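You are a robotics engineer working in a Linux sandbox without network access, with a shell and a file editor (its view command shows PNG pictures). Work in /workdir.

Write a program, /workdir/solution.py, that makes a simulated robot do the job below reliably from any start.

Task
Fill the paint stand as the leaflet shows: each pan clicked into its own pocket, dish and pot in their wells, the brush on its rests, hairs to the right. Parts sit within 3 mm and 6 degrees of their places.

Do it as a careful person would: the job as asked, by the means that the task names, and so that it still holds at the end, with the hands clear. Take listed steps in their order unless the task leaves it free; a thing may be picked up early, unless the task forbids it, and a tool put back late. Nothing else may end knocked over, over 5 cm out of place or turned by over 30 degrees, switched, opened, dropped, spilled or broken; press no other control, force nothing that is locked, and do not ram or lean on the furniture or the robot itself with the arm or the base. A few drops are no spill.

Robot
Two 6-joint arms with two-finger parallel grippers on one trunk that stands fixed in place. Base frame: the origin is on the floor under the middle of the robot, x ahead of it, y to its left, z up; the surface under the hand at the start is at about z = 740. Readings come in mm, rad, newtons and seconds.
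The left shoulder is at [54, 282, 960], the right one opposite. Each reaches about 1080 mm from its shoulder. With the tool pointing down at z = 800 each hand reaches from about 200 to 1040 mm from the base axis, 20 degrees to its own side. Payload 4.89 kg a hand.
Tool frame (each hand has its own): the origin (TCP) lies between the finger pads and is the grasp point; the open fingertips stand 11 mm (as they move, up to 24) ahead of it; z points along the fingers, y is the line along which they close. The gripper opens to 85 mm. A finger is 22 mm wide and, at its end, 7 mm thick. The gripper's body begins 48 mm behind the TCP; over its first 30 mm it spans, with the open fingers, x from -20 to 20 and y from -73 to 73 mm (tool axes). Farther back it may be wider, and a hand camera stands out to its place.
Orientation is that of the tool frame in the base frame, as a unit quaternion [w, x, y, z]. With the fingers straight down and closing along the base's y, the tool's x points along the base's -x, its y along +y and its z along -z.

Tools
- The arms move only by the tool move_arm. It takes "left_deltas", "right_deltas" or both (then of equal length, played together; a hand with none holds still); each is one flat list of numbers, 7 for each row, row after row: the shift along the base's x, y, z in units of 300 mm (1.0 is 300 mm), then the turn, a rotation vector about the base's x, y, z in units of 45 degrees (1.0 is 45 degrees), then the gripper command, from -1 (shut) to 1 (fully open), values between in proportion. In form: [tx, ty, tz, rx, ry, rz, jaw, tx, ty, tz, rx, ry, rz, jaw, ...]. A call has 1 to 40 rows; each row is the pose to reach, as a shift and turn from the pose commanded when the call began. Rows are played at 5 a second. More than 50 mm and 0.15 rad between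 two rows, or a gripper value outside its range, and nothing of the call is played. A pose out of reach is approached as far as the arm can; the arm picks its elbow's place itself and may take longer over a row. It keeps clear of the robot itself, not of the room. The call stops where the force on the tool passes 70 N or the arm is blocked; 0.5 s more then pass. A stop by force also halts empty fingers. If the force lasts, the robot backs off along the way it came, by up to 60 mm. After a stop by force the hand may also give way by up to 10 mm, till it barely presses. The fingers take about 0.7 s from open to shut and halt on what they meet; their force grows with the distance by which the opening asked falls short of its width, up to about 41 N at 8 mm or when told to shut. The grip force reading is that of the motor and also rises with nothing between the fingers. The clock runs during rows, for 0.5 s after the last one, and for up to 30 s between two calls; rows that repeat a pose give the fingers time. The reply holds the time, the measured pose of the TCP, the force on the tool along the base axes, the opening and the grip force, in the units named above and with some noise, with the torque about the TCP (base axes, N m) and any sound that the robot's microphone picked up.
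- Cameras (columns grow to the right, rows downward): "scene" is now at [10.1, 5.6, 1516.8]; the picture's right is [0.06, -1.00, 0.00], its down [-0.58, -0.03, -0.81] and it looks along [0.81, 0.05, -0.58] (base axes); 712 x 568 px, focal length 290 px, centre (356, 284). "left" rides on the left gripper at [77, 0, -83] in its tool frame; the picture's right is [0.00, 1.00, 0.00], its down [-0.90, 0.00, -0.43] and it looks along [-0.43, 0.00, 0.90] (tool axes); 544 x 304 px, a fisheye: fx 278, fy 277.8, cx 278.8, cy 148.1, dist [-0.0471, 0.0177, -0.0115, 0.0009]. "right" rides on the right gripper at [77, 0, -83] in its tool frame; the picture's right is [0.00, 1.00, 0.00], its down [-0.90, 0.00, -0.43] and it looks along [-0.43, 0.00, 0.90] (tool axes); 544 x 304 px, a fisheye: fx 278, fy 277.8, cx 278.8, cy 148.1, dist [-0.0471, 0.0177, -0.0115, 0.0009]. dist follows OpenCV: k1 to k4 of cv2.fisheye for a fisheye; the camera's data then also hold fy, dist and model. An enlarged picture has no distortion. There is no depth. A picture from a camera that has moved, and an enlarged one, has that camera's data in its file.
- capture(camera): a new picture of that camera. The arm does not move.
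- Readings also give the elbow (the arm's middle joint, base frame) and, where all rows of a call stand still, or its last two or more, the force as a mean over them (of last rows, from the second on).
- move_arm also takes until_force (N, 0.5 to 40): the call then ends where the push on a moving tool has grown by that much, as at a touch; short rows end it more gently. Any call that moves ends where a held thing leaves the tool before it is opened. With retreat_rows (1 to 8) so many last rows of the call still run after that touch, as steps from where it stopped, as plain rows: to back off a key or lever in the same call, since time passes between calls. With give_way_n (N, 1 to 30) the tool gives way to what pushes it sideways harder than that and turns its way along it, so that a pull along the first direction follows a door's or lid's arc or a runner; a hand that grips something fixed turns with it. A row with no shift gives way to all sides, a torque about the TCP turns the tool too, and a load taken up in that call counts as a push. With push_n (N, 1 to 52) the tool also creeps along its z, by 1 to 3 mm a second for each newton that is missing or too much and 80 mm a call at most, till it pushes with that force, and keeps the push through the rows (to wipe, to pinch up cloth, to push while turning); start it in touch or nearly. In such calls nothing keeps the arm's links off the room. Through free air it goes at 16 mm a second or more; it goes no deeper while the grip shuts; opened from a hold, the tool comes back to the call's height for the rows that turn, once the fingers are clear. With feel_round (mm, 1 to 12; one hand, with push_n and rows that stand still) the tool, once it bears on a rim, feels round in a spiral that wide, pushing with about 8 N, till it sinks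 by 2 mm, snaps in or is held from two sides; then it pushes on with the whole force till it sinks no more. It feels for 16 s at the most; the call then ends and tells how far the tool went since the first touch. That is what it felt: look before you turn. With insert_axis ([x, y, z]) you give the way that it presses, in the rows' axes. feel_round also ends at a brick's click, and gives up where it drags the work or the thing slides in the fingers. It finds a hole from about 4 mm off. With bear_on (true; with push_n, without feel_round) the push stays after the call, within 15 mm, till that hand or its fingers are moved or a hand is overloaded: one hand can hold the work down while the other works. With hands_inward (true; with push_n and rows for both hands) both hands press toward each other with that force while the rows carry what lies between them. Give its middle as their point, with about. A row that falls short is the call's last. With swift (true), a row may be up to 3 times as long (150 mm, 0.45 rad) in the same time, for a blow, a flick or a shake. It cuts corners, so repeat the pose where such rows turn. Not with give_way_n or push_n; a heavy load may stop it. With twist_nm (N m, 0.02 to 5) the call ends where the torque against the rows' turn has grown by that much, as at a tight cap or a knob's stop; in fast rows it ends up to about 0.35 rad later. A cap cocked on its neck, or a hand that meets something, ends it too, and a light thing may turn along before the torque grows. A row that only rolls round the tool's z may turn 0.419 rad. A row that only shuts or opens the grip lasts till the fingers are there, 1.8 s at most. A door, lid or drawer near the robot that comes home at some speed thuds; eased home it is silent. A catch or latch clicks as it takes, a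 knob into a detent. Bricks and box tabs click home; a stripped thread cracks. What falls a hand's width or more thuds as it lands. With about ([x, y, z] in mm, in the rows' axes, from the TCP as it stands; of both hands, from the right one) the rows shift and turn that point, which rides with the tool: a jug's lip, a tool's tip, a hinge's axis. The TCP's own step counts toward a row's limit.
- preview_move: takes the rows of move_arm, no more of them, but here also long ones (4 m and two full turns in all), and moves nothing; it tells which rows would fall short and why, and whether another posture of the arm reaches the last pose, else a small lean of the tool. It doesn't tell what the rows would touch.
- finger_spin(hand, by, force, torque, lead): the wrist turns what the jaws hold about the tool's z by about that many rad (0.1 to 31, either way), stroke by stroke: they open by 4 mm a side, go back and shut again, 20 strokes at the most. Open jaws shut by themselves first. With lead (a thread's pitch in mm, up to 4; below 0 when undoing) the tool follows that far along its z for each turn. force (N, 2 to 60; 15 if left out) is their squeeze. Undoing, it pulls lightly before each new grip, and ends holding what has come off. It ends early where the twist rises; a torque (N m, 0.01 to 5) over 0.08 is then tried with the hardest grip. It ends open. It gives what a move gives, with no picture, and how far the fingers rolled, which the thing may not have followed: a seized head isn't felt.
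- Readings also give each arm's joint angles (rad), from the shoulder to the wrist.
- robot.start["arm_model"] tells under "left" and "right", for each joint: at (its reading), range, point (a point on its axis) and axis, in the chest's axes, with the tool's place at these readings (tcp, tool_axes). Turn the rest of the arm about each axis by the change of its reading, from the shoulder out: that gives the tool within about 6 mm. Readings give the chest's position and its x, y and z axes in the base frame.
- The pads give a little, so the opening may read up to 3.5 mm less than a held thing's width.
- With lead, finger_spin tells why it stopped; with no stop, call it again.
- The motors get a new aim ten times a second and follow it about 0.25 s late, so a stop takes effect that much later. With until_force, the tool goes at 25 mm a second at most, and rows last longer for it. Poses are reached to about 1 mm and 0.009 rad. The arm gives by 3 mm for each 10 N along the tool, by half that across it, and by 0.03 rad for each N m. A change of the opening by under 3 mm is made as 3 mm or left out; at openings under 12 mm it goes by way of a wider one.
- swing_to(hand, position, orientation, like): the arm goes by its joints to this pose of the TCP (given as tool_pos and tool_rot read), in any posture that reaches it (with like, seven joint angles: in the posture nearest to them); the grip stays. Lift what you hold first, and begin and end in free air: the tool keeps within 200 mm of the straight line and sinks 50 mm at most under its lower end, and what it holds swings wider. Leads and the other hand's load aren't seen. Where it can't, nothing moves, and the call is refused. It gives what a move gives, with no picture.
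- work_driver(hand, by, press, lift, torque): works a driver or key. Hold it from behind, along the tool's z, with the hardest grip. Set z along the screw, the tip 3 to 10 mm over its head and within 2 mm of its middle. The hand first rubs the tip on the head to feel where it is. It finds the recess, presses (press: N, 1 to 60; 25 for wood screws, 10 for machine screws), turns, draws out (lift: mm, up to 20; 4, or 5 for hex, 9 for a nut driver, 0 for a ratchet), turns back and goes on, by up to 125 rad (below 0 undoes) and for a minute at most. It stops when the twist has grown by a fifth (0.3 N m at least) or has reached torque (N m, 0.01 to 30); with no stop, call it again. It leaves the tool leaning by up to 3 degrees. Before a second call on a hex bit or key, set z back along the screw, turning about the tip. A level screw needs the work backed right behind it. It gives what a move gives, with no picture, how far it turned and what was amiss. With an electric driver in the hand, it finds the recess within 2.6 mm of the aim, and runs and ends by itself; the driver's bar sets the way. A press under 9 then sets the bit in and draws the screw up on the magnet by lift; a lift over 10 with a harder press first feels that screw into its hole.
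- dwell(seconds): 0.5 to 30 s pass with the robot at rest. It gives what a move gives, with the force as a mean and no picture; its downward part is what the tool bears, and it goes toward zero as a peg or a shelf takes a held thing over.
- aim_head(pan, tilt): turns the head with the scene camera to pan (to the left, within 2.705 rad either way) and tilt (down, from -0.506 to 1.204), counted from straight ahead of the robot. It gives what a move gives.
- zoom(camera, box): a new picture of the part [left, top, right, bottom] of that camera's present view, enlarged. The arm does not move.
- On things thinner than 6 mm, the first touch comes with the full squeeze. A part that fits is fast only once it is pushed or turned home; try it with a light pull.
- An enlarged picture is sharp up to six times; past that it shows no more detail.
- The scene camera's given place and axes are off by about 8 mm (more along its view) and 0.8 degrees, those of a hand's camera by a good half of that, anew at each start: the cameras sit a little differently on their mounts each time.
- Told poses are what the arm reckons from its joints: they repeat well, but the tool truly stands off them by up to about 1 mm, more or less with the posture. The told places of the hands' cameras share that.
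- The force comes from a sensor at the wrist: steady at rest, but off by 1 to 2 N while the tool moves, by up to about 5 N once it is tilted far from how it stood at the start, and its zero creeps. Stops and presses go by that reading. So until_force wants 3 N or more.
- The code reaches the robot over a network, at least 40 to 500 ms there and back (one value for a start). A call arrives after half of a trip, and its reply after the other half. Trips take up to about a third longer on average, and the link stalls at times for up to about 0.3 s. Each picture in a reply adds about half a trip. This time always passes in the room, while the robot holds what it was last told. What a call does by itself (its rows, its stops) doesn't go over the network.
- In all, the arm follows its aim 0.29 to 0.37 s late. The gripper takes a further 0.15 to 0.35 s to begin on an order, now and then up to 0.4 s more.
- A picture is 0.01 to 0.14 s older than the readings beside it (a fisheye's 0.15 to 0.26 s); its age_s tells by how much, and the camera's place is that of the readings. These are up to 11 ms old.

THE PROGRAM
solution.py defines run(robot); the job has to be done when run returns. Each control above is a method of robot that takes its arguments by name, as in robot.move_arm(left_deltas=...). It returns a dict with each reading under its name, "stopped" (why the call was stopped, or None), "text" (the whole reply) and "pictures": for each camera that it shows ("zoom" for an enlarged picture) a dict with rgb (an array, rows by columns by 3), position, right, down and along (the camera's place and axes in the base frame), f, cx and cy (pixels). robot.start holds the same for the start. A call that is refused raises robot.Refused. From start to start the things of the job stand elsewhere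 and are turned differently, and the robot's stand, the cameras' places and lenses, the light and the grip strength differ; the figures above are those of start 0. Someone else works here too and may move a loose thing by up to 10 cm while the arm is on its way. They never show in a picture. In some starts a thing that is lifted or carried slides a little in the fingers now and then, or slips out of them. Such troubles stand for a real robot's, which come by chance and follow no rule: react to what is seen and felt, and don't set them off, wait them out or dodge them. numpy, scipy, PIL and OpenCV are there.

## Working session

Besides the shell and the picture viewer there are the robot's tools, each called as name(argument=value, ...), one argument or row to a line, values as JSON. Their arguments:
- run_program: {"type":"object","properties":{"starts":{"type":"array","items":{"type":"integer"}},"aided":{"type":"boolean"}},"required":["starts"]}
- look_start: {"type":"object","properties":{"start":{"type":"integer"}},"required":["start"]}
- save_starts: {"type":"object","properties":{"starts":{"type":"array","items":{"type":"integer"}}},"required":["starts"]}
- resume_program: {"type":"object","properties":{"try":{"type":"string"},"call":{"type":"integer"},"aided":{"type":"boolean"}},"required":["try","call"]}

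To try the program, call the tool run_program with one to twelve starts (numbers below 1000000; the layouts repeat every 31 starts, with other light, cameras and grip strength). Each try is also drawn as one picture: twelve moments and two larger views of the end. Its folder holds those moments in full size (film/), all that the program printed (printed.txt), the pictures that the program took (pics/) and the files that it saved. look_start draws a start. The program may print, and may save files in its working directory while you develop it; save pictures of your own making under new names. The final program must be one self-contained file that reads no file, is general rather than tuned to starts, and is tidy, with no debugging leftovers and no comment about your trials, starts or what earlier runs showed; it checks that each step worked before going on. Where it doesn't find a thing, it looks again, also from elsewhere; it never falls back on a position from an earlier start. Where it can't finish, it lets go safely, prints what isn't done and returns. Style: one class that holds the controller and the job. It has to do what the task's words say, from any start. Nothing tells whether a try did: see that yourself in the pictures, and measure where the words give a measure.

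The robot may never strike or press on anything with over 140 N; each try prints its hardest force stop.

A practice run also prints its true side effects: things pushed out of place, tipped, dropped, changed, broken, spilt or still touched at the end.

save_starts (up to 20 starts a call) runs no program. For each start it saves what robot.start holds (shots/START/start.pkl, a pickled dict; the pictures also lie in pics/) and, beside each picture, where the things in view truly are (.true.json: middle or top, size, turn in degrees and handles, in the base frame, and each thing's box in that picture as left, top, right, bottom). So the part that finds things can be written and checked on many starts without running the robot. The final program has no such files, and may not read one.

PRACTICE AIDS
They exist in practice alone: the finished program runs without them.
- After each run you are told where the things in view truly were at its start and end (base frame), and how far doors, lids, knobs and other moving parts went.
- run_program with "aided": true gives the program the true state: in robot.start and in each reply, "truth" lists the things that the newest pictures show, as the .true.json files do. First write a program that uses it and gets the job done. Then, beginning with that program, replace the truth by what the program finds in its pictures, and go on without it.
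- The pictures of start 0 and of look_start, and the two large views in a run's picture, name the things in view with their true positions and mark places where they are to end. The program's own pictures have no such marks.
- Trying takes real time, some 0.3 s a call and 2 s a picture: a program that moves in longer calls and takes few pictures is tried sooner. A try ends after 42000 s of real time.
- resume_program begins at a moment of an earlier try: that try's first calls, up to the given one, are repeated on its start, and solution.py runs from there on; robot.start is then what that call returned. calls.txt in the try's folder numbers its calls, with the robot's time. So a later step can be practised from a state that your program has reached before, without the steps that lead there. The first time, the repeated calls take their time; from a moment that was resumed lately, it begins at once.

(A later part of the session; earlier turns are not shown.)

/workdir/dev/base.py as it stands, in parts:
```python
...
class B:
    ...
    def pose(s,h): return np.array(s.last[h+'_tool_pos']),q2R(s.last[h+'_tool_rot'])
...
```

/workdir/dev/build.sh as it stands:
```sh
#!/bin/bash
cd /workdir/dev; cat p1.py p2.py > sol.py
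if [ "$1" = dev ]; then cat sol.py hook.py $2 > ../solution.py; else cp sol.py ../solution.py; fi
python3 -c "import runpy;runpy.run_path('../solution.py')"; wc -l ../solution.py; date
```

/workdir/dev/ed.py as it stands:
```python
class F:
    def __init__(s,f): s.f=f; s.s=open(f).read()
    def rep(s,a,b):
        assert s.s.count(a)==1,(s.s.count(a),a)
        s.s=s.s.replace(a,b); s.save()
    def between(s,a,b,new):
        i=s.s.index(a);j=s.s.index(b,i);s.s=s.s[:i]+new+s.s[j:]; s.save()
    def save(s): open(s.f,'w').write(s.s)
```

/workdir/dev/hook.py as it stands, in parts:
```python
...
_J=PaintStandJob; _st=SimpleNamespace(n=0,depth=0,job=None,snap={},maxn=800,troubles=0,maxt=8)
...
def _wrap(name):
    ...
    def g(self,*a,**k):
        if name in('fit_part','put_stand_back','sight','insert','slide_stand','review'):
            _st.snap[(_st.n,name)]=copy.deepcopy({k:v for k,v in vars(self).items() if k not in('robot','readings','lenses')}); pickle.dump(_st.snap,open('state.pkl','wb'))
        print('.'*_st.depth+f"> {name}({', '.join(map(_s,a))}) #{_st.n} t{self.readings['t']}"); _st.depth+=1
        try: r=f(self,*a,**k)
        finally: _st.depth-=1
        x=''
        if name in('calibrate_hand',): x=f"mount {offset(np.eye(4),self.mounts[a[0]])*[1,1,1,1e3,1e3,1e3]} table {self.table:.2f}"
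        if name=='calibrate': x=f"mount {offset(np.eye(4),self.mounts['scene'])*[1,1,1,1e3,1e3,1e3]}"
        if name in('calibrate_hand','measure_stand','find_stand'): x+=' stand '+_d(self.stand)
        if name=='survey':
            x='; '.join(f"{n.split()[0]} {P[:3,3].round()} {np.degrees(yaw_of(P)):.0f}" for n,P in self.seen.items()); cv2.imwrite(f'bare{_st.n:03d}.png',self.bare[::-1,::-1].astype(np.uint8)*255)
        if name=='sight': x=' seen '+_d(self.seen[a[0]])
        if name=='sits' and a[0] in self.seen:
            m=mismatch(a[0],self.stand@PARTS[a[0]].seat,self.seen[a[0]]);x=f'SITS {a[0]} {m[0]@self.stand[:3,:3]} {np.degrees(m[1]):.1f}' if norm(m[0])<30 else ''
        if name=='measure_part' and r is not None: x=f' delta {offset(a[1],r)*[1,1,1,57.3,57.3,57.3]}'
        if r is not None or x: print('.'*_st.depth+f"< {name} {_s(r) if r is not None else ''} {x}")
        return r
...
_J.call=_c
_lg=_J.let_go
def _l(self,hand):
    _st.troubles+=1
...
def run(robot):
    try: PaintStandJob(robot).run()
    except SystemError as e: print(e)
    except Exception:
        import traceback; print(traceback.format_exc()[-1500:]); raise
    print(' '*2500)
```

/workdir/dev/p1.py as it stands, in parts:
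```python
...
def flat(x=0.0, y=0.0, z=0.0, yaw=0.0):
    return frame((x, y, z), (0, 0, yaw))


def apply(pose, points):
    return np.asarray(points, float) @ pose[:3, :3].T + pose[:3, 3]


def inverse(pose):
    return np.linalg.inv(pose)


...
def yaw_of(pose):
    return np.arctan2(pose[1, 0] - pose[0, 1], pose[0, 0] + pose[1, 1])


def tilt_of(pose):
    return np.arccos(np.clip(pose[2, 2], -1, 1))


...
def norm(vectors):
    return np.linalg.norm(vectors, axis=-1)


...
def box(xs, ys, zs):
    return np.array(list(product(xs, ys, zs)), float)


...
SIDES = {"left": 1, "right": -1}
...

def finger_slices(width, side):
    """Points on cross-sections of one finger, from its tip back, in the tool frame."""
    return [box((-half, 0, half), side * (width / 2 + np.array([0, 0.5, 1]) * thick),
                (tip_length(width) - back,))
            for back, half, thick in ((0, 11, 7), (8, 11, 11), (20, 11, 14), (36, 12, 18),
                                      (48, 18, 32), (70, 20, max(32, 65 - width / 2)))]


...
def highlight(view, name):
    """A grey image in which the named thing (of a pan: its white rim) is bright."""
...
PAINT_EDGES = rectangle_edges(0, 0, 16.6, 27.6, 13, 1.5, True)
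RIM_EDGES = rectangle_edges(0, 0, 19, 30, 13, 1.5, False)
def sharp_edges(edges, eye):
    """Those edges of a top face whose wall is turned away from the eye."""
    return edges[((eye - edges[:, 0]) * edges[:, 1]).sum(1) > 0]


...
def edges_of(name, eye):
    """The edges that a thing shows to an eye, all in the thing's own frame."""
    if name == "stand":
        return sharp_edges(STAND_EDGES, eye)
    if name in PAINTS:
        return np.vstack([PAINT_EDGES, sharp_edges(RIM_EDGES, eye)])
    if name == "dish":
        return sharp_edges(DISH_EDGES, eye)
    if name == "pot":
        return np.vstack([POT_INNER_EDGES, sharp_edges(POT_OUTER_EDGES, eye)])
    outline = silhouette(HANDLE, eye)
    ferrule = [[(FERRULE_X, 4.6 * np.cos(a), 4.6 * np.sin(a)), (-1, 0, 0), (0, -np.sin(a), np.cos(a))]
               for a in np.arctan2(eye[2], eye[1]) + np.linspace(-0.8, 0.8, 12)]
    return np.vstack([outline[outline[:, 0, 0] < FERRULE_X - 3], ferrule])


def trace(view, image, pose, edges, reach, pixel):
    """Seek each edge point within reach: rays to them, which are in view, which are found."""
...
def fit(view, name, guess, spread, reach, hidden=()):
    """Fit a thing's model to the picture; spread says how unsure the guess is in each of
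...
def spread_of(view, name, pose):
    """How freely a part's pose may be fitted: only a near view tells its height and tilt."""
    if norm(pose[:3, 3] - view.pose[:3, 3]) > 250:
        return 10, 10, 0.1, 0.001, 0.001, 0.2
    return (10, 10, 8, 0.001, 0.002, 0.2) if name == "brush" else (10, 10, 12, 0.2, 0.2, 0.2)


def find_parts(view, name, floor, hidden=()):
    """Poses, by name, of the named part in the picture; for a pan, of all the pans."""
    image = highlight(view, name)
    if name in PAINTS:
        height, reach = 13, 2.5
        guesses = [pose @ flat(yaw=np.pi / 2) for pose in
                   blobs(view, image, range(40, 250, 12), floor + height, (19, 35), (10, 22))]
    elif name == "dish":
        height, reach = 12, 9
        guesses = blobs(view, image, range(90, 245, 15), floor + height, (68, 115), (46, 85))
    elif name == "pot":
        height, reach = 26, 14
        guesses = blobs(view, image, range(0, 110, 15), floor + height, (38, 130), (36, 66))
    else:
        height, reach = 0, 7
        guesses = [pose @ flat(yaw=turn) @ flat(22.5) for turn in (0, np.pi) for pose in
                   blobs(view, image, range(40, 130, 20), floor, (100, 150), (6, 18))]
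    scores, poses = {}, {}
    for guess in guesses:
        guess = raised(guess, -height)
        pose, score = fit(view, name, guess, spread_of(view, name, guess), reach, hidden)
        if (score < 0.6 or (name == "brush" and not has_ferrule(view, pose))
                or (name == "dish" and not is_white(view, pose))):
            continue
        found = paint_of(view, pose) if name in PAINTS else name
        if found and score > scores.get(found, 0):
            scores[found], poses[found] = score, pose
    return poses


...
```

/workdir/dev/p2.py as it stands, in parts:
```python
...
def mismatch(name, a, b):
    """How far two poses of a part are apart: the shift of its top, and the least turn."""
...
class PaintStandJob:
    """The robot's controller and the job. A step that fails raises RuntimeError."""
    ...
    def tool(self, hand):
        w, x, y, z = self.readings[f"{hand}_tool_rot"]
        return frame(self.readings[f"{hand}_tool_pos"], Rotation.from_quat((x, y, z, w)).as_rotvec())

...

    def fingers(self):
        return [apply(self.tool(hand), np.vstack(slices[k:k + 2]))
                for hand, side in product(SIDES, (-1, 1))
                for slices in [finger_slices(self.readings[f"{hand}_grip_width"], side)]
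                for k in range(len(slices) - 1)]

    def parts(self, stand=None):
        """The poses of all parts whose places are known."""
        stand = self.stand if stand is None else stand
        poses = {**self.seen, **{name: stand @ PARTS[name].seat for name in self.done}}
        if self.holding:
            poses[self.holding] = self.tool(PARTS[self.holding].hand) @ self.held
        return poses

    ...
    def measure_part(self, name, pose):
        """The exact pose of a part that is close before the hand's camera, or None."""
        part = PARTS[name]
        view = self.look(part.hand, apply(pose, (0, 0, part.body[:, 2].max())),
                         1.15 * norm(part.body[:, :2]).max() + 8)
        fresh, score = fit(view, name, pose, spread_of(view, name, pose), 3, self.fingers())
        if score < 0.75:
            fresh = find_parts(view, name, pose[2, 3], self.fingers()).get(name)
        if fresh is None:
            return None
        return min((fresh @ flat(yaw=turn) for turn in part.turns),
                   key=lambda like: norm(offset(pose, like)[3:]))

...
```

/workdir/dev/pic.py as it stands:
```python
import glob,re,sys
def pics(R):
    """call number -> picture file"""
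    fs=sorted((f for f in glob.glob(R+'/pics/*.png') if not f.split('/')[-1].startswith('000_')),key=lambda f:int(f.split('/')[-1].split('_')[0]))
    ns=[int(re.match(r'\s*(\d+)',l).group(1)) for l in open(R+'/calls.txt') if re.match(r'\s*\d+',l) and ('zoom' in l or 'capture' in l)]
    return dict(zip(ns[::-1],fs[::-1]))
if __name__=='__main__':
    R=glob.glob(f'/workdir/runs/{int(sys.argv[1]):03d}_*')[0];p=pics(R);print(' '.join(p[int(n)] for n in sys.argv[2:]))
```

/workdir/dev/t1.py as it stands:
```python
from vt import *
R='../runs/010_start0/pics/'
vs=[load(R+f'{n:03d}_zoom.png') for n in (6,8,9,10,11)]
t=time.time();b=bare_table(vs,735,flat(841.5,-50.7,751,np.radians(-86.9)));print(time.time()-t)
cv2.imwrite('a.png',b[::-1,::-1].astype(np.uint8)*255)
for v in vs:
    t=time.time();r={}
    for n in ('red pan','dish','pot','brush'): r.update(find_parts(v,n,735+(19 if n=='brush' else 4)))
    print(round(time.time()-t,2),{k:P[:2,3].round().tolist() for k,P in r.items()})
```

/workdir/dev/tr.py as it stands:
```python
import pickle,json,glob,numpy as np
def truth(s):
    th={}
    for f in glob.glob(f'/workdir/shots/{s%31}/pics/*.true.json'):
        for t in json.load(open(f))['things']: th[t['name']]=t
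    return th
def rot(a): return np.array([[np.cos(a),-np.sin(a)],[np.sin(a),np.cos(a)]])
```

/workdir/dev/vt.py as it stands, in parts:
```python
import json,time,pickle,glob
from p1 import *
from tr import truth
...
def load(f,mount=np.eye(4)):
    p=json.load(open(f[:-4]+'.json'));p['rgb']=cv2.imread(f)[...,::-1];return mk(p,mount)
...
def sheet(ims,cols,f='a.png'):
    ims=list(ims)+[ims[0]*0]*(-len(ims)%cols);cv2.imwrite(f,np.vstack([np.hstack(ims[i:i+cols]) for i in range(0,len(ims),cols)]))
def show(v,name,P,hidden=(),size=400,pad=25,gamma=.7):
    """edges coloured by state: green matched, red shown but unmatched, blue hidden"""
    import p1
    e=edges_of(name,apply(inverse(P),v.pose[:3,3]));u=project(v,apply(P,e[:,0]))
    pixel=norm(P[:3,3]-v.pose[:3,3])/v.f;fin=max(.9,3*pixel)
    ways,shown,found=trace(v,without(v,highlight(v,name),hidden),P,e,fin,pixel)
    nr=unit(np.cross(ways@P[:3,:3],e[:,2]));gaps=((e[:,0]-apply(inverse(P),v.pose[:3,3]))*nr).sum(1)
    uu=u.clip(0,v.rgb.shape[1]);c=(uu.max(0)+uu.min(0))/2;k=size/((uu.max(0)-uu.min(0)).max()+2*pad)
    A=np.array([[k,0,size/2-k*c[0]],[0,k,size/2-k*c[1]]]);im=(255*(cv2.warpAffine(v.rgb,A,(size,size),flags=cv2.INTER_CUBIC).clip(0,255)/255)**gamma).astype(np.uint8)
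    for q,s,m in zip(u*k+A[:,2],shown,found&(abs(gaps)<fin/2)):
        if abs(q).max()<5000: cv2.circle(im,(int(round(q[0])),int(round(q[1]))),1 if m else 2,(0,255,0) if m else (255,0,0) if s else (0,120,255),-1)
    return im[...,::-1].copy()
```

View /workdir/dev/a.png

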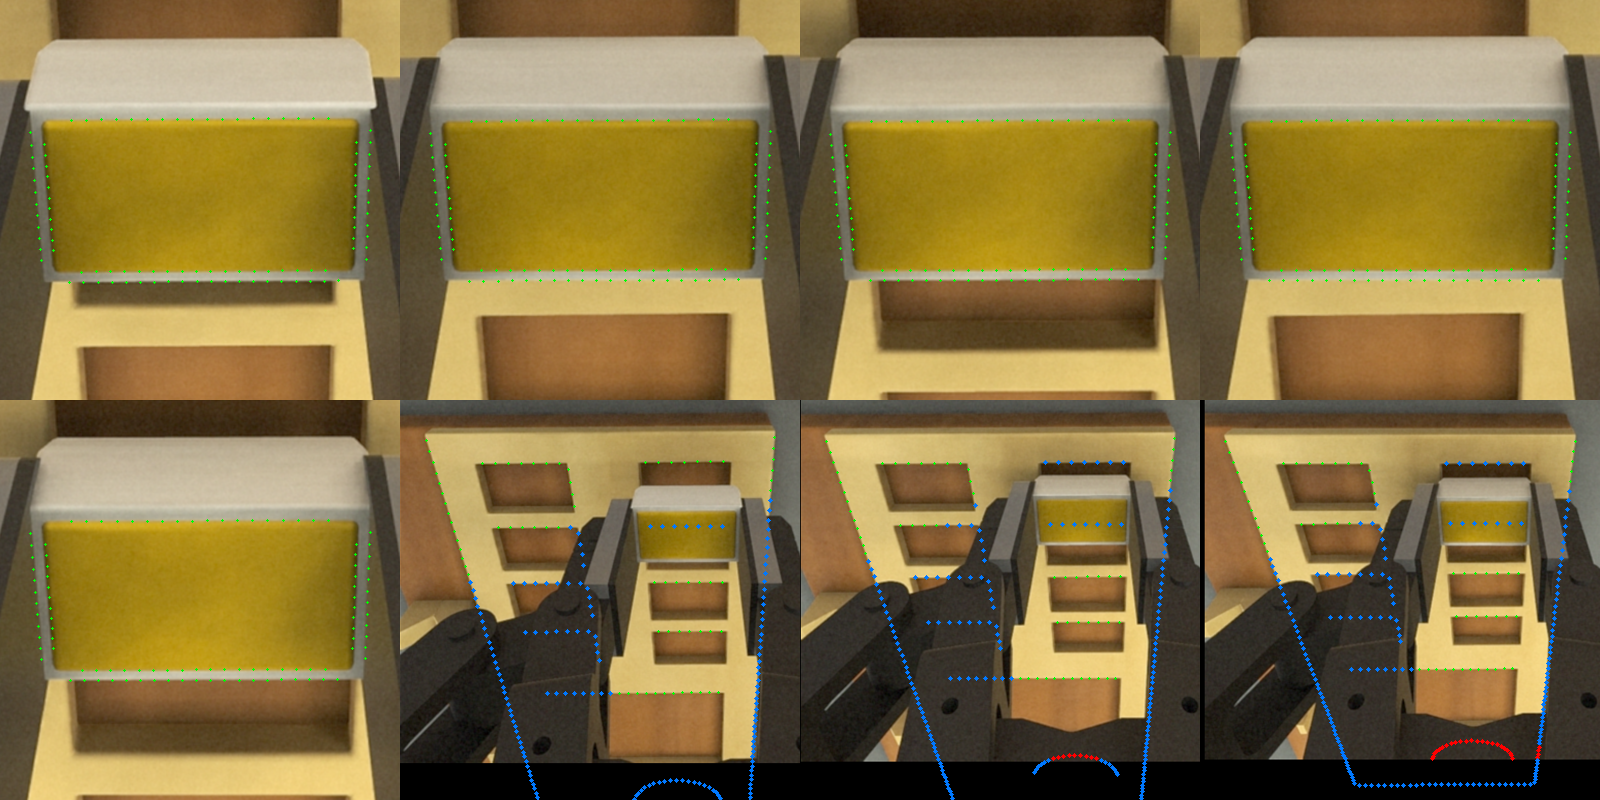

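```bash
cd /workdir/dev && python3 - <<'E'
from ed import F
f=F('p1.py')
f.rep('''        return np.vstack([PAINT_EDGES, sharp_edges(RIM_EDGES, eye)])
''','''        sides = RIM_EDGES[RIM_EDGES[:, 1, 0] != 0]      # its ends sink into the finger pads
        return np.vstack([PAINT_EDGES, sharp_edges(sides, eye)])
''')
f.rep('''def finger_slices(width, side):''','''PALM = box((-22, 22), (-40, 40), (-85, -55))


def finger_slices(width, side):''')
f.rep("range(40, 250, 12), floor","range(-60, 200, 14), floor")
f.rep("range(90, 245, 15), floor","range(50, 215, 15), floor")
f=F('p2.py')
f.between('    def fingers(self)','    def parts(self','''    def fingers(self):
        """Convex bodies that cover both grippers."""
        bodies = [apply(self.tool(hand), PALM) for hand in SIDES]
        for hand, side in product(SIDES, (-1, 1)):
            slices = apply(self.tool(hand), finger_slices(self.readings[f"{hand}_grip_width"], side))
            bodies += [np.vstack(pair) for pair in zip(slices, slices[1:])]
        return bodies

''')
f.between('        fresh, score = fit(view, name, pose, spread_of','        return min((fresh @','''        fresh, score = fit(view, name, pose, spread_of(view, name, pose), 3)
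        if score < 0.75:
            fresh = find_parts(view, name, pose[2, 3]).get(name)
        if fresh is None:
            return None
        rise = mismatch(name, pose, fresh)[0][2]
        if name == self.holding and abs(rise) < 1.5:
            # The height in the hand is known better than one picture tells it.
            way = apply(fresh, (0, 0, part.body[:, 2].max())) - view.pose[:3, 3]
            fresh = flat(*-way * rise / way[2]) @ fresh
''')
f=F('hook.py')
f.rep("_lg=_J.let_go\n","""_look=_J.look; _looks={}
def _lk(self,camera,middle,radius):
    import sys
    v=_look(self,camera,middle,radius); fr=sys._getframe(1)
    _looks[_st.n]=dict(by=fr.f_code.co_name,name=fr.f_locals.get('name'),guess=fr.f_locals.get('pose'),camera=camera,pose=v.pose,f=v.f,centre=v.centre,
        state=copy.deepcopy({k:x for k,x in vars(self).items() if k not in('robot','readings','lenses','bare')}),readings={k:x for k,x in self.readings.items() if k[:4] in('left','righ')})
    return v
_J.look=_lk
_lg=_J.let_go
""")
f.rep("    print(' '*2500)","    finally: pickle.dump(_looks,open('looks.pkl','wb')); pickle.dump(_st.snap,open('state.pkl','wb'))\n    print(' '*2500)")
f.rep("""_st.snap[(_st.n,name)]=copy.deepcopy({k:v for k,v in vars(self).items() if k not in('robot','readings','lenses')}); pickle.dump(_st.snap,open('state.pkl','wb'))""","""_st.snap[(_st.n,name)]={k:v if k=='bare' else copy.deepcopy(v) for k,v in vars(self).items() if k not in('robot','readings','lenses')}""")
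E
cat > x_short.py <<'E'
_st.maxt=4; _st.maxn=600
_sf=_J.set_fingers
def _sf2(self,hand,opening):
    import sys
    fr=sys._getframe(1)
    if fr.f_code.co_name=='pick' and opening==0: self.measure_part(fr.f_locals['name'],fr.f_locals['fresh'])
    r=_sf(self,hand,opening)
    if fr.f_code.co_name=='pick' and opening==0: self.measure_part(fr.f_locals['name'],fr.f_locals['fresh'])
    return r
_J.set_fingers=_sf2
E
python3 t1.py 2>&1 | grep -v Warn; ./build.sh dev x_short.py
```

```text
0.45530223846435547
0.72 {'orange pan': [793.0, 335.0], 'red pan': [897.0, 239.0], 'yellow pan': [818.0, 170.0], 'blue pan': [895.0, 170.0], 'green pan': [817.0, 276.0], 'purple pan': [769.0, 263.0], 'brown pan': [907.0, 296.0], 'pink pan': [743.0, 203.0]}
1.03 {'yellow pan': [818.0, 170.0], 'red pan': [897.0, 239.0], 'blue pan': [895.0, 170.0], 'pink pan': [743.0, 203.0]}
0.42 {'dish': [868.0, -295.0], 'pot': [866.0, -396.0], 'brush': [755.0, -337.0]}
1.48 {'orange pan': [793.0, 335.0], 'yellow pan': [818.0, 170.0], 'red pan': [897.0, 240.0], 'blue pan': [895.0, 169.0], 'green pan': [817.0, 276.0], 'purple pan': [769.0, 263.0], 'brown pan': [907.0, 296.0], 'pink pan': [744.0, 203.0]}
1.2 {'pink pan': [1111.0, 1.0], 'dish': [868.0, -296.0], 'pot': [867.0, -397.0], 'brush': [755.0, -337.0]}
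1235 ../solution.py
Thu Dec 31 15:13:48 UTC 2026
```

run_program(
  starts=[0],
)

```text
start 0: the program ran to its end; ended at 772 s after 601 calls; force stops 0; side effects: none; picture: runs/012_start0/film.png
truly, at the start (base frame, mm): wooden paint stand middle [852.0, -36.0, 754.0], turned -86.0 degrees; enamel mixing dish middle [879.0, -280.0, 753.0], turned -90.0 degrees; enamel water pot middle [877.0, -380.0, 770.0], turned -94.0 degrees; red mop brush middle [766.0, -323.0, 759.0], turned -94.0 degrees; yellow paint pan middle [830.0, 185.0, 750.0], turned -135.0 degrees; orange paint pan middle [806.0, 351.0, 750.0], turned 96.0 degrees; red paint pan middle [911.0, 255.0, 750.0], turned -97.0 degrees; pink paint pan middle [755.0, 218.0, 750.0], turned 23.0 degrees; green paint pan middle [830.0, 292.0, 750.0], turned 100.0 degrees; blue paint pan middle [908.0, 186.0, 750.0], turned 120.0 degrees; purple paint pan middle [781.0, 278.0, 750.0], turned -106.0 degrees; brown paint pan middle [921.0, 313.0, 750.0], turned -105.0 degrees; paint pan tray middle [846.0, 267.0, 746.0], turned -100.0 degrees; yellow t-shirt middle [829.0, 562.0, 778.0], its own corners (two of the hem, then the upper outer ends) [[772.0, 566.0, 745.0], [810.0, 560.0, 745.0], [854.0, 466.0, 745.0], [782.0, 641.0, 745.0]], the middle of its top edge [924.0, 555.0, 745.0], 20% lying open; plywood shirt bin middle [830.0, 555.0, 765.0], turned -90.0 degrees
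truly, at the end (base frame, mm): wooden paint stand middle [767.0, 17.0, 754.0], turned -87.0 degrees; enamel mixing dish middle [784.0, -12.0, 761.0], turned -87.0 degrees; enamel water pot middle [806.0, -75.0, 778.0], turned -78.0 degrees; red mop brush middle [766.0, -323.0, 759.0], turned -94.0 degrees; yellow paint pan middle [805.0, 123.0, 759.0], turned 93.0 degrees; orange paint pan middle [806.0, 97.0, 759.0], turned 93.0 degrees; red paint pan middle [808.0, 71.0, 759.0], turned 93.0 degrees; pink paint pan middle [809.0, 45.0, 759.0], turned -87.0 degrees; green paint pan middle [751.0, 121.0, 759.0], turned 93.0 degrees; blue paint pan middle [752.0, 95.0, 759.0], turned 92.0 degrees; purple paint pan middle [754.0, 69.0, 759.0], turned 93.0 degrees; brown paint pan middle [755.0, 43.0, 759.0], turned 93.0 degrees; water pot tray middle [841.0, -327.0, 750.0], turned -94.0 degrees; yellow t-shirt middle [829.0, 562.0, 778.0], its own corners (two of the hem, then the upper outer ends) [[772.0, 566.0, 745.0], [810.0, 560.0, 745.0], [854.0, 466.0, 745.0], [782.0, 641.0, 745.0]], the middle of its top edge [924.0, 555.0, 745.0], 20% lying open; plywood shirt bin middle [830.0, 555.0, 765.0], turned -90.0 degrees
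```

```bash
cd /workdir; R=runs/012_start0; grep -nE 'fit_part|SITS|^[a-z]|score|heard|set_aside|slide_stand' $R/printed.txt | cut -c1-200 | head -120
```

```text
8:   stand score 0.11 #16
14:   stand score 0.11 #37
21:> fit_part(yellow pan) #43 t67.7
26:.> slide_stand([763.04  13.84 757.14] y-86.5 t0.0) #49 t67.7
50:.> set_aside(yellow pan) #77 t125.1
81:.< sits False SITS yellow pan [ 2.1   0.09 -0.01] 14.8
90:.> set_aside(yellow pan) #116 t173.7
131:.< sits True SITS yellow pan [ 1.32 -0.16 -1.64] 1.0
134:..  #159 left {'push_n': 30, 'give_way_n': 3} [802.0, 118.7, 788.9] F [-3.0, -0.2, 30.1] w 14.1  {'heard': 'snap'}
135:> fit_part(orange pan) #161 t225.6
169:.< sits True SITS orange pan [ 1.49 -0.12 -1.29] 1.3
173:..  #194 left {'push_n': 40, 'give_way_n': 3} [802.8, 92.9, 788.9] F [-1.9, 1.4, 40.1] w 14.1  {'heard': 'snap'}
174:> fit_part(red pan) #196 t266.6
203:.< sits True SITS red pan [ 1.33 -0.08 -1.69] 1.1
206:..  #225 left {'push_n': 30, 'give_way_n': 3} [804.1, 67.9, 788.7] F [-3.0, 0.7, 29.0] w 14.1  {'heard': 'snap'}
207:> fit_part(pink pan) #227 t308.5
236:.< sits False SITS pink pan [ 2.87  0.13 -0.01] 14.3
245:.> set_aside(pink pan) #257 t343.7
281:.< sits True SITS pink pan [ 1.62 -0.09 -1.45] 1.1
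284:..  #295 left {'push_n': 30, 'give_way_n': 3} [806.3, 42.6, 788.6] F [-3.6, 1.3, 31.0] w 14.1  {'heard': 'snap'}
285:> fit_part(green pan) #297 t391.3
319:.< sits True SITS green pan [ 1.02 -0.36 -0.95] 1.2
322:..  #329 left {'push_n': 30, 'give_way_n': 3} [748.5, 117.7, 788.7] F [-3.2, 0.5, 29.7] w 14.1  {'heard': 'snap'}
323:> fit_part(blue pan) #331 t429.9
352:.< sits False SITS blue pan [ 2.56 -0.12 -0.62] 14.9
361:.> set_aside(blue pan) #363 t463.5
392:.< sits True SITS blue pan [ 1.57 -0.33 -1.72] 1.2
396:..  #397 left {'push_n': 40, 'give_way_n': 3} [751.6, 92.1, 788.6] F [-2.1, 1.3, 39.9] w 14.5  {'heard': 'snap'}
397:> fit_part(purple pan) #399 t511.3
431:.< sits False SITS purple pan [ 2.43 -0.13 -1.01] 20.8
440:.> set_aside(purple pan) #438 t556.5
471:.< sits True SITS purple pan [ 1.47 -0.26 -1.7 ] 1.1
474:..  #472 left {'push_n': 30, 'give_way_n': 3} [754.3, 66.6, 788.9] F [-2.4, 0.6, 29.3] w 14.1  {'heard': 'snap'}
475:> fit_part(brown pan) #474 t603.6
504:.< sits True SITS brown pan [ 1.13 -0.1  -1.16] 1.0
507:..  #503 left {'push_n': 30, 'give_way_n': 3} [755.1, 41.6, 788.8] F [-2.6, 1.6, 28.7] w 14.1  {'heard': 'snap'}
508:> fit_part(dish) #505 t645.6
525:..> set_aside(dish) #521 t670.2
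528:dish: it could not be lined up with its place
545:..> set_aside(dish) #543 t700.6
548:dish: it could not be lined up with its place
577:.< sits True SITS dish [-0.09 -0.93  0.3 ] 0.5
578:> fit_part(pot) #574 t738.6
597:   stand score 0.00 #590
608:.< sits True SITS pot [-0.28  0.2   0.53] 0.7
609:> fit_part(brush) #599 t768.6
615:dev: too many calls
```

```bash
cd /workdir && R=runs/012_start0; sed -n '53,134p' $R/printed.txt | grep -v '> measure\|> sits\|> pick' | cut -c1-170
```

```text
.> sight(yellow pan, []) #84 t137.0
.< sight tool=[832.98 204.51 769.81] y45.1 t0.0 width=30 opening=36 proper=True cost=1.29  seen [832.87 204.38 741.41] y-134.9 t0.8
.< sits False 
..< measure_part [832.81 204.26 742.68] y-134.9 t0.3  delta [ 0.14  0.04  1.26 -0.01  0.46  0.04]
..  #90 left {'until_force': 5} [833.3, 203.9, 771.6] F [-0.5, 0.1, 0.7] w 35.7  
..< measure_part [832.7  204.24 742.82] y-134.8 t0.2  delta [ 0.1  -0.07  0.14 -0.02  0.13  0.03]
..< measure_part [832.92 203.83 743.03] y-135.0 t0.2  delta [ 0.23  0.38  0.35  0.01  0.15 -0.11]
.> insert(yellow pan) #93 t148.6
..< measure_stand True  stand [763.95  12.5  756.93] y-86.3 t0.3
..< measure_part [800.95 121.27 773.28] y93.1 t0.1  delta [ 1.88 -1.41 -0.01  0.23  0.26 -0.23]
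..< measure_stand True  stand [763.73  12.18 757.24] y-86.3 t0.3
..< measure_part [799.96 118.39 761.07] y93.6 t0.2  delta [-0.62  0.47 -0.   -0.24 -0.06  0.1 ]
..  #103 left {'until_force': 5} [798.6, 117.3, 783.5] F [0.0, 0.1, 0.4] w 30.0 STOP 
..> release(yellow pan) #103 t159.9
.> sight(yellow pan, []) #105 t163.8
.< sight tool=[800.21 116.73 780.48] y-85.6 t0.0 width=30 opening=36 proper=False cost=1.29  seen [799.96 120.07 752.52] y94.4 t14.9
..< measure_stand True  stand [763.48  12.39 756.78] y-86.5 t0.2
.< sits False SITS yellow pan [ 2.1   0.09 -0.01] 14.8
..< measure_part [800.15 119.93 753.51] y94.5 t14.8  delta [ 0.1  -0.18  1.   -0.06  0.19  0.12]
..  #113 left {'until_force': 5} [801.0, 116.1, 781.2] F [0.0, 0.4, 0.2] w 36.8  
..< measure_part [800.17 119.82 754.02] y94.4 t14.7  delta [ 0.03 -0.01  0.52 -0.02  0.06 -0.04]
..< measure_part [801.97 119.62 754.01] y93.7 t15.1  delta [-0.31 -1.8   0.59 -0.74 -0.37 -0.63]
.> set_aside(yellow pan) #116 t173.7
..  #120 left {'until_force': 5} [862.2, 122.9, 766.5] F [-1.2, -0.1, 1.2] w 30.0 STOP 
..> release(yellow pan) #121 t182.8
.> sight(yellow pan, []) #123 t186.7
.< sight tool=[863.86 119.63 765.67] y-85.9 t0.0 width=30 opening=36 proper=True cost=1.30  seen [863.8  119.9  737.27] y94.1 t1.2
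.< sits False 
..< measure_part [863.82 120.07 738.55] y94.1 t0.8  delta [ 0.2  -0.03  1.28 -0.13  0.45  0.  ]
..  #128 left {'until_force': 5} [863.7, 119.7, 766.6] F [-0.7, 0.7, 0.5] w 36.8  
..< measure_part [864.13 120.03 738.88] y94.2 t0.7  delta [-0.06 -0.31  0.33 -0.05  0.1   0.03]
..< measure_part [865.28 120.14 738.93] y94.0 t0.8  delta [-0.03 -1.46  0.38 -0.   -0.05 -0.15]
.> insert(yellow pan) #131 t195.1
..< measure_stand True  stand [764.92  12.2  757.08] y-86.7 t0.2
..< measure_part [801.24 118.28 772.65] y93.5 t0.4  delta [-0.48 -1.26 -0.01  0.05 -0.09 -0.18]
..< measure_stand True  stand [764.48  12.57 757.02] y-86.8 t0.2
..< measure_part [801.96 119.44 761.04] y93.0 t0.3  delta [ 0.38  0.12 -0.    0.05  0.05  0.02]
..  #141 left {'until_force': 5} [800.5, 118.5, 783.9] F [-0.7, -0.3, 0.0] w 30.0 STOP 
..< measure_stand True  stand [764.79  12.47 756.79] y-86.7 t0.3
..< measure_part [801.18 119.62 761.45] y93.0 t0.3  delta [ 0.11 -0.03 -0.    0.04 -0.09 -0.05]
..  #146 left {'until_force': 5} [800.8, 119.0, 783.8] F [0.1, 0.4, 1.0] w 30.0 STOP 
..< measure_stand True  stand [764.77  12.3  756.97] y-86.7 t0.2
..< measure_part [801.33 118.55 761.15] y93.0 t0.3  delta [-0.27 -0.04  0.   -0.01 -0.01  0.08]
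..  #151 left {'until_force': 5} [799.9, 118.7, 783.6] F [0.1, 0.0, 0.8] w 30.0 STOP 
..> release(yellow pan) #151 t211.2
.> sight(yellow pan, []) #153 t215.1
.< sight tool=[801.49 117.2  778.88] y-86.9 t0.0 width=30 opening=36 proper=True cost=1.30  seen [801.46 117.46 750.49] y93.1 t1.2
..< measure_stand True  stand [764.4   12.32 756.8 ] y-86.8 t0.2
.< sits True SITS yellow pan [ 1.32 -0.16 -1.64] 1.0
.> click(yellow pan, 0) #156 t216.4
..  #158 left {'until_force': 5} [802.0, 118.5, 790.1] F [-0.4, 0.1, 1.4] w 13.7 STOP 
..  #159 left {'push_n': 30, 'give_way_n': 3} [802.0, 118.7, 788.9] F [-3.0, -0.2, 30.1] w 14.1  {'heard': 'snap'}
```

```bash
cd /workdir/dev && cat > rp.py <<'E'
"""offline replay of logged looks"""
import glob,pickle,time,warnings,cv2,numpy as np
warnings.simplefilter('ignore')
exec(open('/workdir/dev/p1.py').read()+open('/workdir/dev/p2.py').read())
_s=open('/workdir/dev/vt.py').read().replace('from p1 import *','').replace('    import p1\n','');exec(_s)
from pic import pics
def looks(run,by=None,name=None):
    R=glob.glob(f'/workdir/runs/{run:03d}_*')[0];P=pics(R)
    for n,L in pickle.load(open(R+'/looks.pkl','rb')).items():
        if (by is None or L['by'] in by) and (name is None or name in (L['name'] or '')) and n in P:
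            L=SimpleNamespace(**L);L.n=n;L.file=P[n];L.start=int(R.split('start')[-1])
            J=PaintStandJob.__new__(PaintStandJob);J.__dict__.update(L.state);J.readings=L.readings;L.job=J
            L.view=SimpleNamespace(rgb=cv2.GaussianBlur(cv2.imread(P[n])[...,::-1].astype(np.float32),(0,0),.6),pose=L.pose,f=L.f,centre=L.centre)
            J.look=lambda *a,v=L.view:v
            yield L
def side_gaps(v,name,P,e,reach=1.0):
    """in-plane position of the found edges along their bright direction"""
    pixel=norm(P[:3,3]-v.pose[:3,3])/v.f
    ways,shown,found=trace(v,highlight(v,name),P,e,reach,pixel)
    eye=apply(inverse(P),v.pose[:3,3]);w=ways@P[:3,:3];pts=eye+w*((e[:,0,2]-eye[2])/w[:,2])[:,None]
    g=((pts-e[:,0])*e[:,1]).sum(1);g[~found]=np.nan;return g,pts
E
cat > t3.py <<'E'
from rp import *
for L in looks(12,['measure_part','sight'],'pan'):
    v=L.view
    if L.job.holding: continue
    g=L.guess if L.by=='measure_part' else find_parts(v,L.name,744).get(L.name)
    if g is None: continue
    P,s=fit(v,L.name,g,(10,10,12,.2,.2,.2),3)
    if tilt_of(P)>.1: continue
    top=apply(P,(0,0,13));z=min((740,744,753.3),key=lambda z:abs(z-2-P[2,3]));w=top-v.pose[:3,3]
    Q=flat(*(top+w*(z+13-top[2])/w[2]-(0,0,13)),yaw_of(P));o=[]
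    for E in (PAINT_EDGES,RIM_EDGES):
        gp,pts=side_gaps(v,L.name,Q,E);eye=apply(inverse(Q),v.pose[:3,3])
        sx=np.sign(eye[0])
        m=lambda ax,sg:np.nanmedian(pts[(abs(E[:,1,ax])>.5)&(np.sign(E[:,0,ax])==sg),ax])*sg
        o+=[m(0,sx),m(0,-sx),(m(1,1)+m(1,-1))/2]
    if L.by=='sight' or L.n%3==0: print(L.n,L.name[:6],f'd{norm(w):.0f} z{z} dz{P[2,3]-z:.1f} t{np.degrees(tilt_of(P)):.1f}',np.array(o))
E
python3 t3.py
```

```text
71 yellow d198 z744 dz-1.6 t0.5 [ 8.05  8.08 13.61  9.52  9.51 15.  ]
75 yellow d136 z744 dz-1.5 t0.5 [ 8.11  8.09 13.7   9.47  9.44 15.04]
87 yellow d193 z744 dz-2.6 t0.8 [ 8.12  8.07 13.6   9.58  9.33 15.03]
93 yellow d130 z744 dz-1.0 t0.2 [ 8.21  8.27 13.67  9.8   9.32 14.55]
125 yellow d196 z740 dz-2.8 t1.2 [ 8.1   8.04 13.59  9.58  9.3  15.  ]
129 yellow d131 z740 dz-1.1 t0.7 [ 8.15  8.2  13.65  9.81  9.24 14.85]
155 yellow d185 z753.3 dz-2.8 t1.2 [ 8.08  8.04 13.56  9.62  9.25 15.  ]
164 orange d193 z744 dz-2.7 t1.2 [ 8.09  8.03 13.58  9.61  9.28 15.02]
168 orange d131 z744 dz-1.4 t0.7 [ 8.14  8.19 13.62  9.81  9.22 14.88]
189 orange d184 z753.3 dz-2.3 t1.2 [ 8.11  8.06 13.61  9.68  9.28 15.04]
200 red pa d191 z744 dz-2.6 t0.7 [ 8.13  8.07 13.59  9.64  9.35 15.03]
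204 red pa d131 z744 dz-1.1 t0.2 [ 8.21  8.26 13.66  9.9   9.33 14.91]
221 red pa d184 z753.3 dz-2.5 t1.2 [ 8.1   8.05 13.59  9.66  9.26 15.03]
230 pink p d192 z744 dz-2.6 t0.9 [ 8.11  8.04 13.6   9.62  9.33 15.02]
234 pink p d130 z744 dz-1.1 t0.4 [ 8.18  8.22 13.65  9.82  9.3  14.85]
266 pink p d196 z740 dz-3.0 t1.3 [ 8.09  8.03 13.57  9.59  9.27 14.99]
270 pink p d131 z740 dz-1.0 t0.8 [ 8.15  8.18 13.66  9.86  9.25 14.86]
291 pink p d185 z753.3 dz-2.4 t1.2 [ 8.1   8.05 13.6   9.65  9.28 15.03]
300 green  d193 z744 dz-2.7 t1.2 [ 8.09  8.04 13.59  9.61  9.28 15.01]
306 green  d131 z744 dz-1.0 t0.7 [ 8.15  8.2  13.66  9.79  9.24 14.54]
325 green  d183 z753.3 dz-2.2 t1.3 [ 8.11  8.08 13.62  9.65  9.27 15.03]
334 blue p d193 z744 dz-3.2 t1.2 [ 8.07  7.99 13.55  9.64  9.27 15.03]
336 blue p d143 z744 dz-2.1 t0.7 [ 8.1   8.1  13.56  9.72  9.22 14.96]
372 blue p d196 z740 dz-3.3 t1.4 [ 8.06  7.97 13.55  9.67  9.28 15.03]
378 blue p d131 z740 dz-1.4 t0.6 [ 8.13  8.17 13.62  9.85  9.25 14.57]
392 blue p d184 z753.3 dz-3.1 t1.3 [ 8.06  7.99 13.54  9.68  9.24 15.02]
403 purple d192 z744 dz-3.1 t0.8 [ 8.1   8.03 13.55  9.64  9.31 15.03]
405 purple d142 z744 dz-2.0 t0.4 [ 8.13  8.14 13.58  9.76  9.28 14.97]
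448 purple d197 z740 dz-3.2 t1.3 [ 8.07  7.99 13.55  9.63  9.27 15.02]
450 purple d143 z740 dz-1.5 t0.8 [ 8.13  8.14 13.63  9.8   9.26 14.99]
468 purple d184 z753.3 dz-2.9 t1.3 [ 8.06  8.01 13.55  9.68  9.25 15.02]
478 brown  d192 z744 dz-2.3 t0.9 [ 8.14  8.07 13.62  9.64  9.35 15.04]
480 brown  d143 z744 dz-1.2 t0.4 [ 8.19  8.22 13.66  9.81  9.33 15.02]
499 brown  d183 z753.3 dz-2.3 t1.2 [ 8.11  8.07 13.61  9.68  9.28 15.03]
```

```bash
cd /workdir && R=runs/012_start0; sed -n '508,615p' $R/printed.txt | grep -v '> measure\|> sits\|> pick\|> sight' | cut -c1-150; cd dev; cat > t4.py <<'E'
from rp import *
ims=[]
for nm in ('dish','pot'):
  for L in looks(12,['measure_part'],nm):
    P,s=fit(L.view,nm,L.guess,spread_of(L.view,nm,L.guess),3)
    if L.job.holding or len(ims) in(0,7):
        im=show(L.view,nm,P,size=380);cv2.putText(im,f'{L.n} {s:.2f}',(3,15),0,.5,(0,255,255));ims.append(im)
sheet(ims,4)
E
python3 t4.py
```

```text
> fit_part(dish) #505 t645.6
.< sight tool=[ 879.71 -279.29  771.19] y-0.3 t0.0 width=54 opening=65 proper=True cost=0.30  seen [ 879.69 -279.28  743.89] y179.7 t0.1
.< sits False 
..< measure_part [ 880.02 -279.27  743.72] y179.7 t0.1  delta [-0.33 -0.01 -0.17  0.02 -0.07  0.02]
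..  #512 right {'until_force': 5} [879.4, -279.3, 771.6] F [0.3, 0.5, 0.4] w 65.1  
..< measure_part [ 880.58 -278.97  743.82] y179.7 t0.2  delta [-0.56 -0.3   0.1  -0.   -0.07  0.03]
..< measure_part [ 880.31 -278.52  743.74] y-180.0 t0.2  delta [-0.29 -0.76  0.02 -0.01 -0.07  0.33]
.> insert(dish) #515 t661.1
..< measure_stand True  stand [766.98  18.25 757.51] y-87.3 t0.2
..> set_aside(dish) #521 t670.2
...  #525 right {'until_force': 5} [634.4, -11.5, 767.2] F [0.4, 0.3, -0.1] w 53.5 STOP 
...> release(dish) #526 t679.8
dish: it could not be lined up with its place
.< sight tool=[633.51 -10.73 767.26] y2.6 t0.0 width=54 opening=65 proper=True cost=0.39  seen [633.47 -10.72 739.96] y2.6 t0.1
.< sits False 
..< measure_part [633.87 -10.77 740.12] y2.6 t0.1  delta [ 0.39 -0.07  0.16 -0.02 -0.01  0.03]
..  #534 right {'until_force': 5} [634.0, -10.8, 767.1] F [0.5, 0.4, 0.2] w 65.1  
..< measure_part [634.43 -10.64 739.35] y2.6 t0.2  delta [ 0.57  0.1  -0.76 -0.04  0.14  0.05]
..< measure_part [634.25  -9.82 739.55] y2.7 t0.2  delta [ 0.43  0.93 -0.57  0.01  0.08  0.13]
.> insert(dish) #537 t693.2
..< measure_stand True  stand [766.77  18.76 758.41] y-87.3 t0.4
..> set_aside(dish) #543 t700.6
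...  #547 right {'until_force': 5} [633.9, -18.2, 767.7] F [0.0, 0.5, 0.4] w 53.5 STOP 
...> release(dish) #548 t710.0
dish: it could not be lined up with its place
.< sight tool=[633.38 -17.53 767.44] y2.7 t0.0 width=54 opening=65 proper=True cost=0.37  seen [633.34 -17.51 740.14] y2.7 t0.1
.< sits False 
..< measure_part [633.76 -17.49 739.8 ] y2.7 t0.2  delta [ 0.43  0.01 -0.34  0.05 -0.04  0.02]
..  #556 right {'until_force': 5} [633.8, -17.8, 767.2] F [-0.2, 0.8, 0.0] w 65.5  
..< measure_part [634.4  -17.24 739.54] y2.8 t0.3  delta [ 0.65  0.22 -0.25 -0.08  0.18  0.06]
..< measure_part [634.15 -16.85 739.65] y2.7 t0.2  delta [ 0.42  0.62 -0.15 -0.14  0.09 -0.02]
.> insert(dish) #559 t723.6
..< measure_stand True  stand [767.13  18.17 757.4 ] y-87.3 t0.2
..< measure_part [785.22  -9.84 774.  ] y2.6 t0.5  delta [ 0.29  0.68 -0.   -0.01 -0.07 -0.08]
..< measure_stand True  stand [766.93  17.87 757.01] y-87.1 t0.2
..< measure_part [785.66 -11.33 761.2 ] y2.6 t0.1  delta [ 0.15  0.01 -0.   -0.07  0.25  0.01]
..  #569 right {'until_force': 5} [785.2, -11.9, 779.2] F [0.5, 0.3, 0.1] w 53.5 STOP 
..> release(dish) #569 t733.5
.< sight tool=[784.98 -11.06 779.28] y3.0 t0.0 width=54 opening=65 proper=True cost=0.30  seen [784.92 -11.01 751.98] y3.0 t0.3
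..< measure_stand True  stand [767.56  18.07 756.66] y-87.3 t0.1
.< sits True SITS dish [-0.09 -0.93  0.3 ] 0.5
> fit_part(pot) #574 t738.6
.< sight tool=[ 877.23 -379.37  789.88] y-12.3 t0.0 width=46 opening=57 proper=True cost=0.23  seen [ 876.76 -379.48  744.27] y137.7 t0.5
.< sits False 
..< measure_part [ 877.04 -378.82  744.26] y137.7 t0.2  delta [ 0.24 -0.68 -0.01 -0.4   0.12  0.  ]
..  #580 right {'until_force': 5} [877.4, -378.9, 789.8] F [-0.1, 1.0, 0.4] w 57.5  
..< measure_part [ 876.85 -379.26  744.57] y137.7 t0.2  delta [-0.15  0.45  0.31  0.19  0.11 -0.  ]
..< measure_part [ 876.91 -377.97  744.62] y137.7 t0.3  delta [ 0.67 -0.54  0.36  0.2  -0.01 -0.  ]
.> insert(pot) #583 t752.3
..< measure_stand True  stand [767.29  17.98 756.85] y-87.4 t0.1
..< measure_part [806.1  -74.26 772.86] y152.8 t0.3  delta [-0.17 -0.48  0.    0.19  0.01 -0.  ]
   stand score 0.00 #590
..< measure_stand True  stand [767.33  18.11 756.94] y-87.4 t0.0
..< measure_part [805.2  -74.08 760.56] y152.8 t0.1  delta [ 0.31  0.03 -0.    0.04  0.05 -0.  ]
..  #594 right {'until_force': 5} [806.1, -74.9, 798.8] F [0.2, 0.6, 0.9] w 45.6 STOP 
..> release(pot) #594 t763.4
.< sight tool=[805.55 -73.97 798.19] y15.2 t0.0 width=46 opening=57 proper=True cost=0.23  seen [806.14 -73.93 752.58] y45.2 t0.7
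..< measure_stand True  stand [767.01  18.15 757.23] y-87.3 t0.1
.< sits True SITS pot [-0.28  0.2   0.53] 0.7
> fit_part(brush) #599 t768.6
.< sight tool=[ 767.04 -312.25  771.86] y85.6 t0.0 width=10 opening=21 proper=True cost=1.53  seen [ 766.5  -319.23  755.89] y-94.4 t0.0
.< sits False 
dev: too many calls
```

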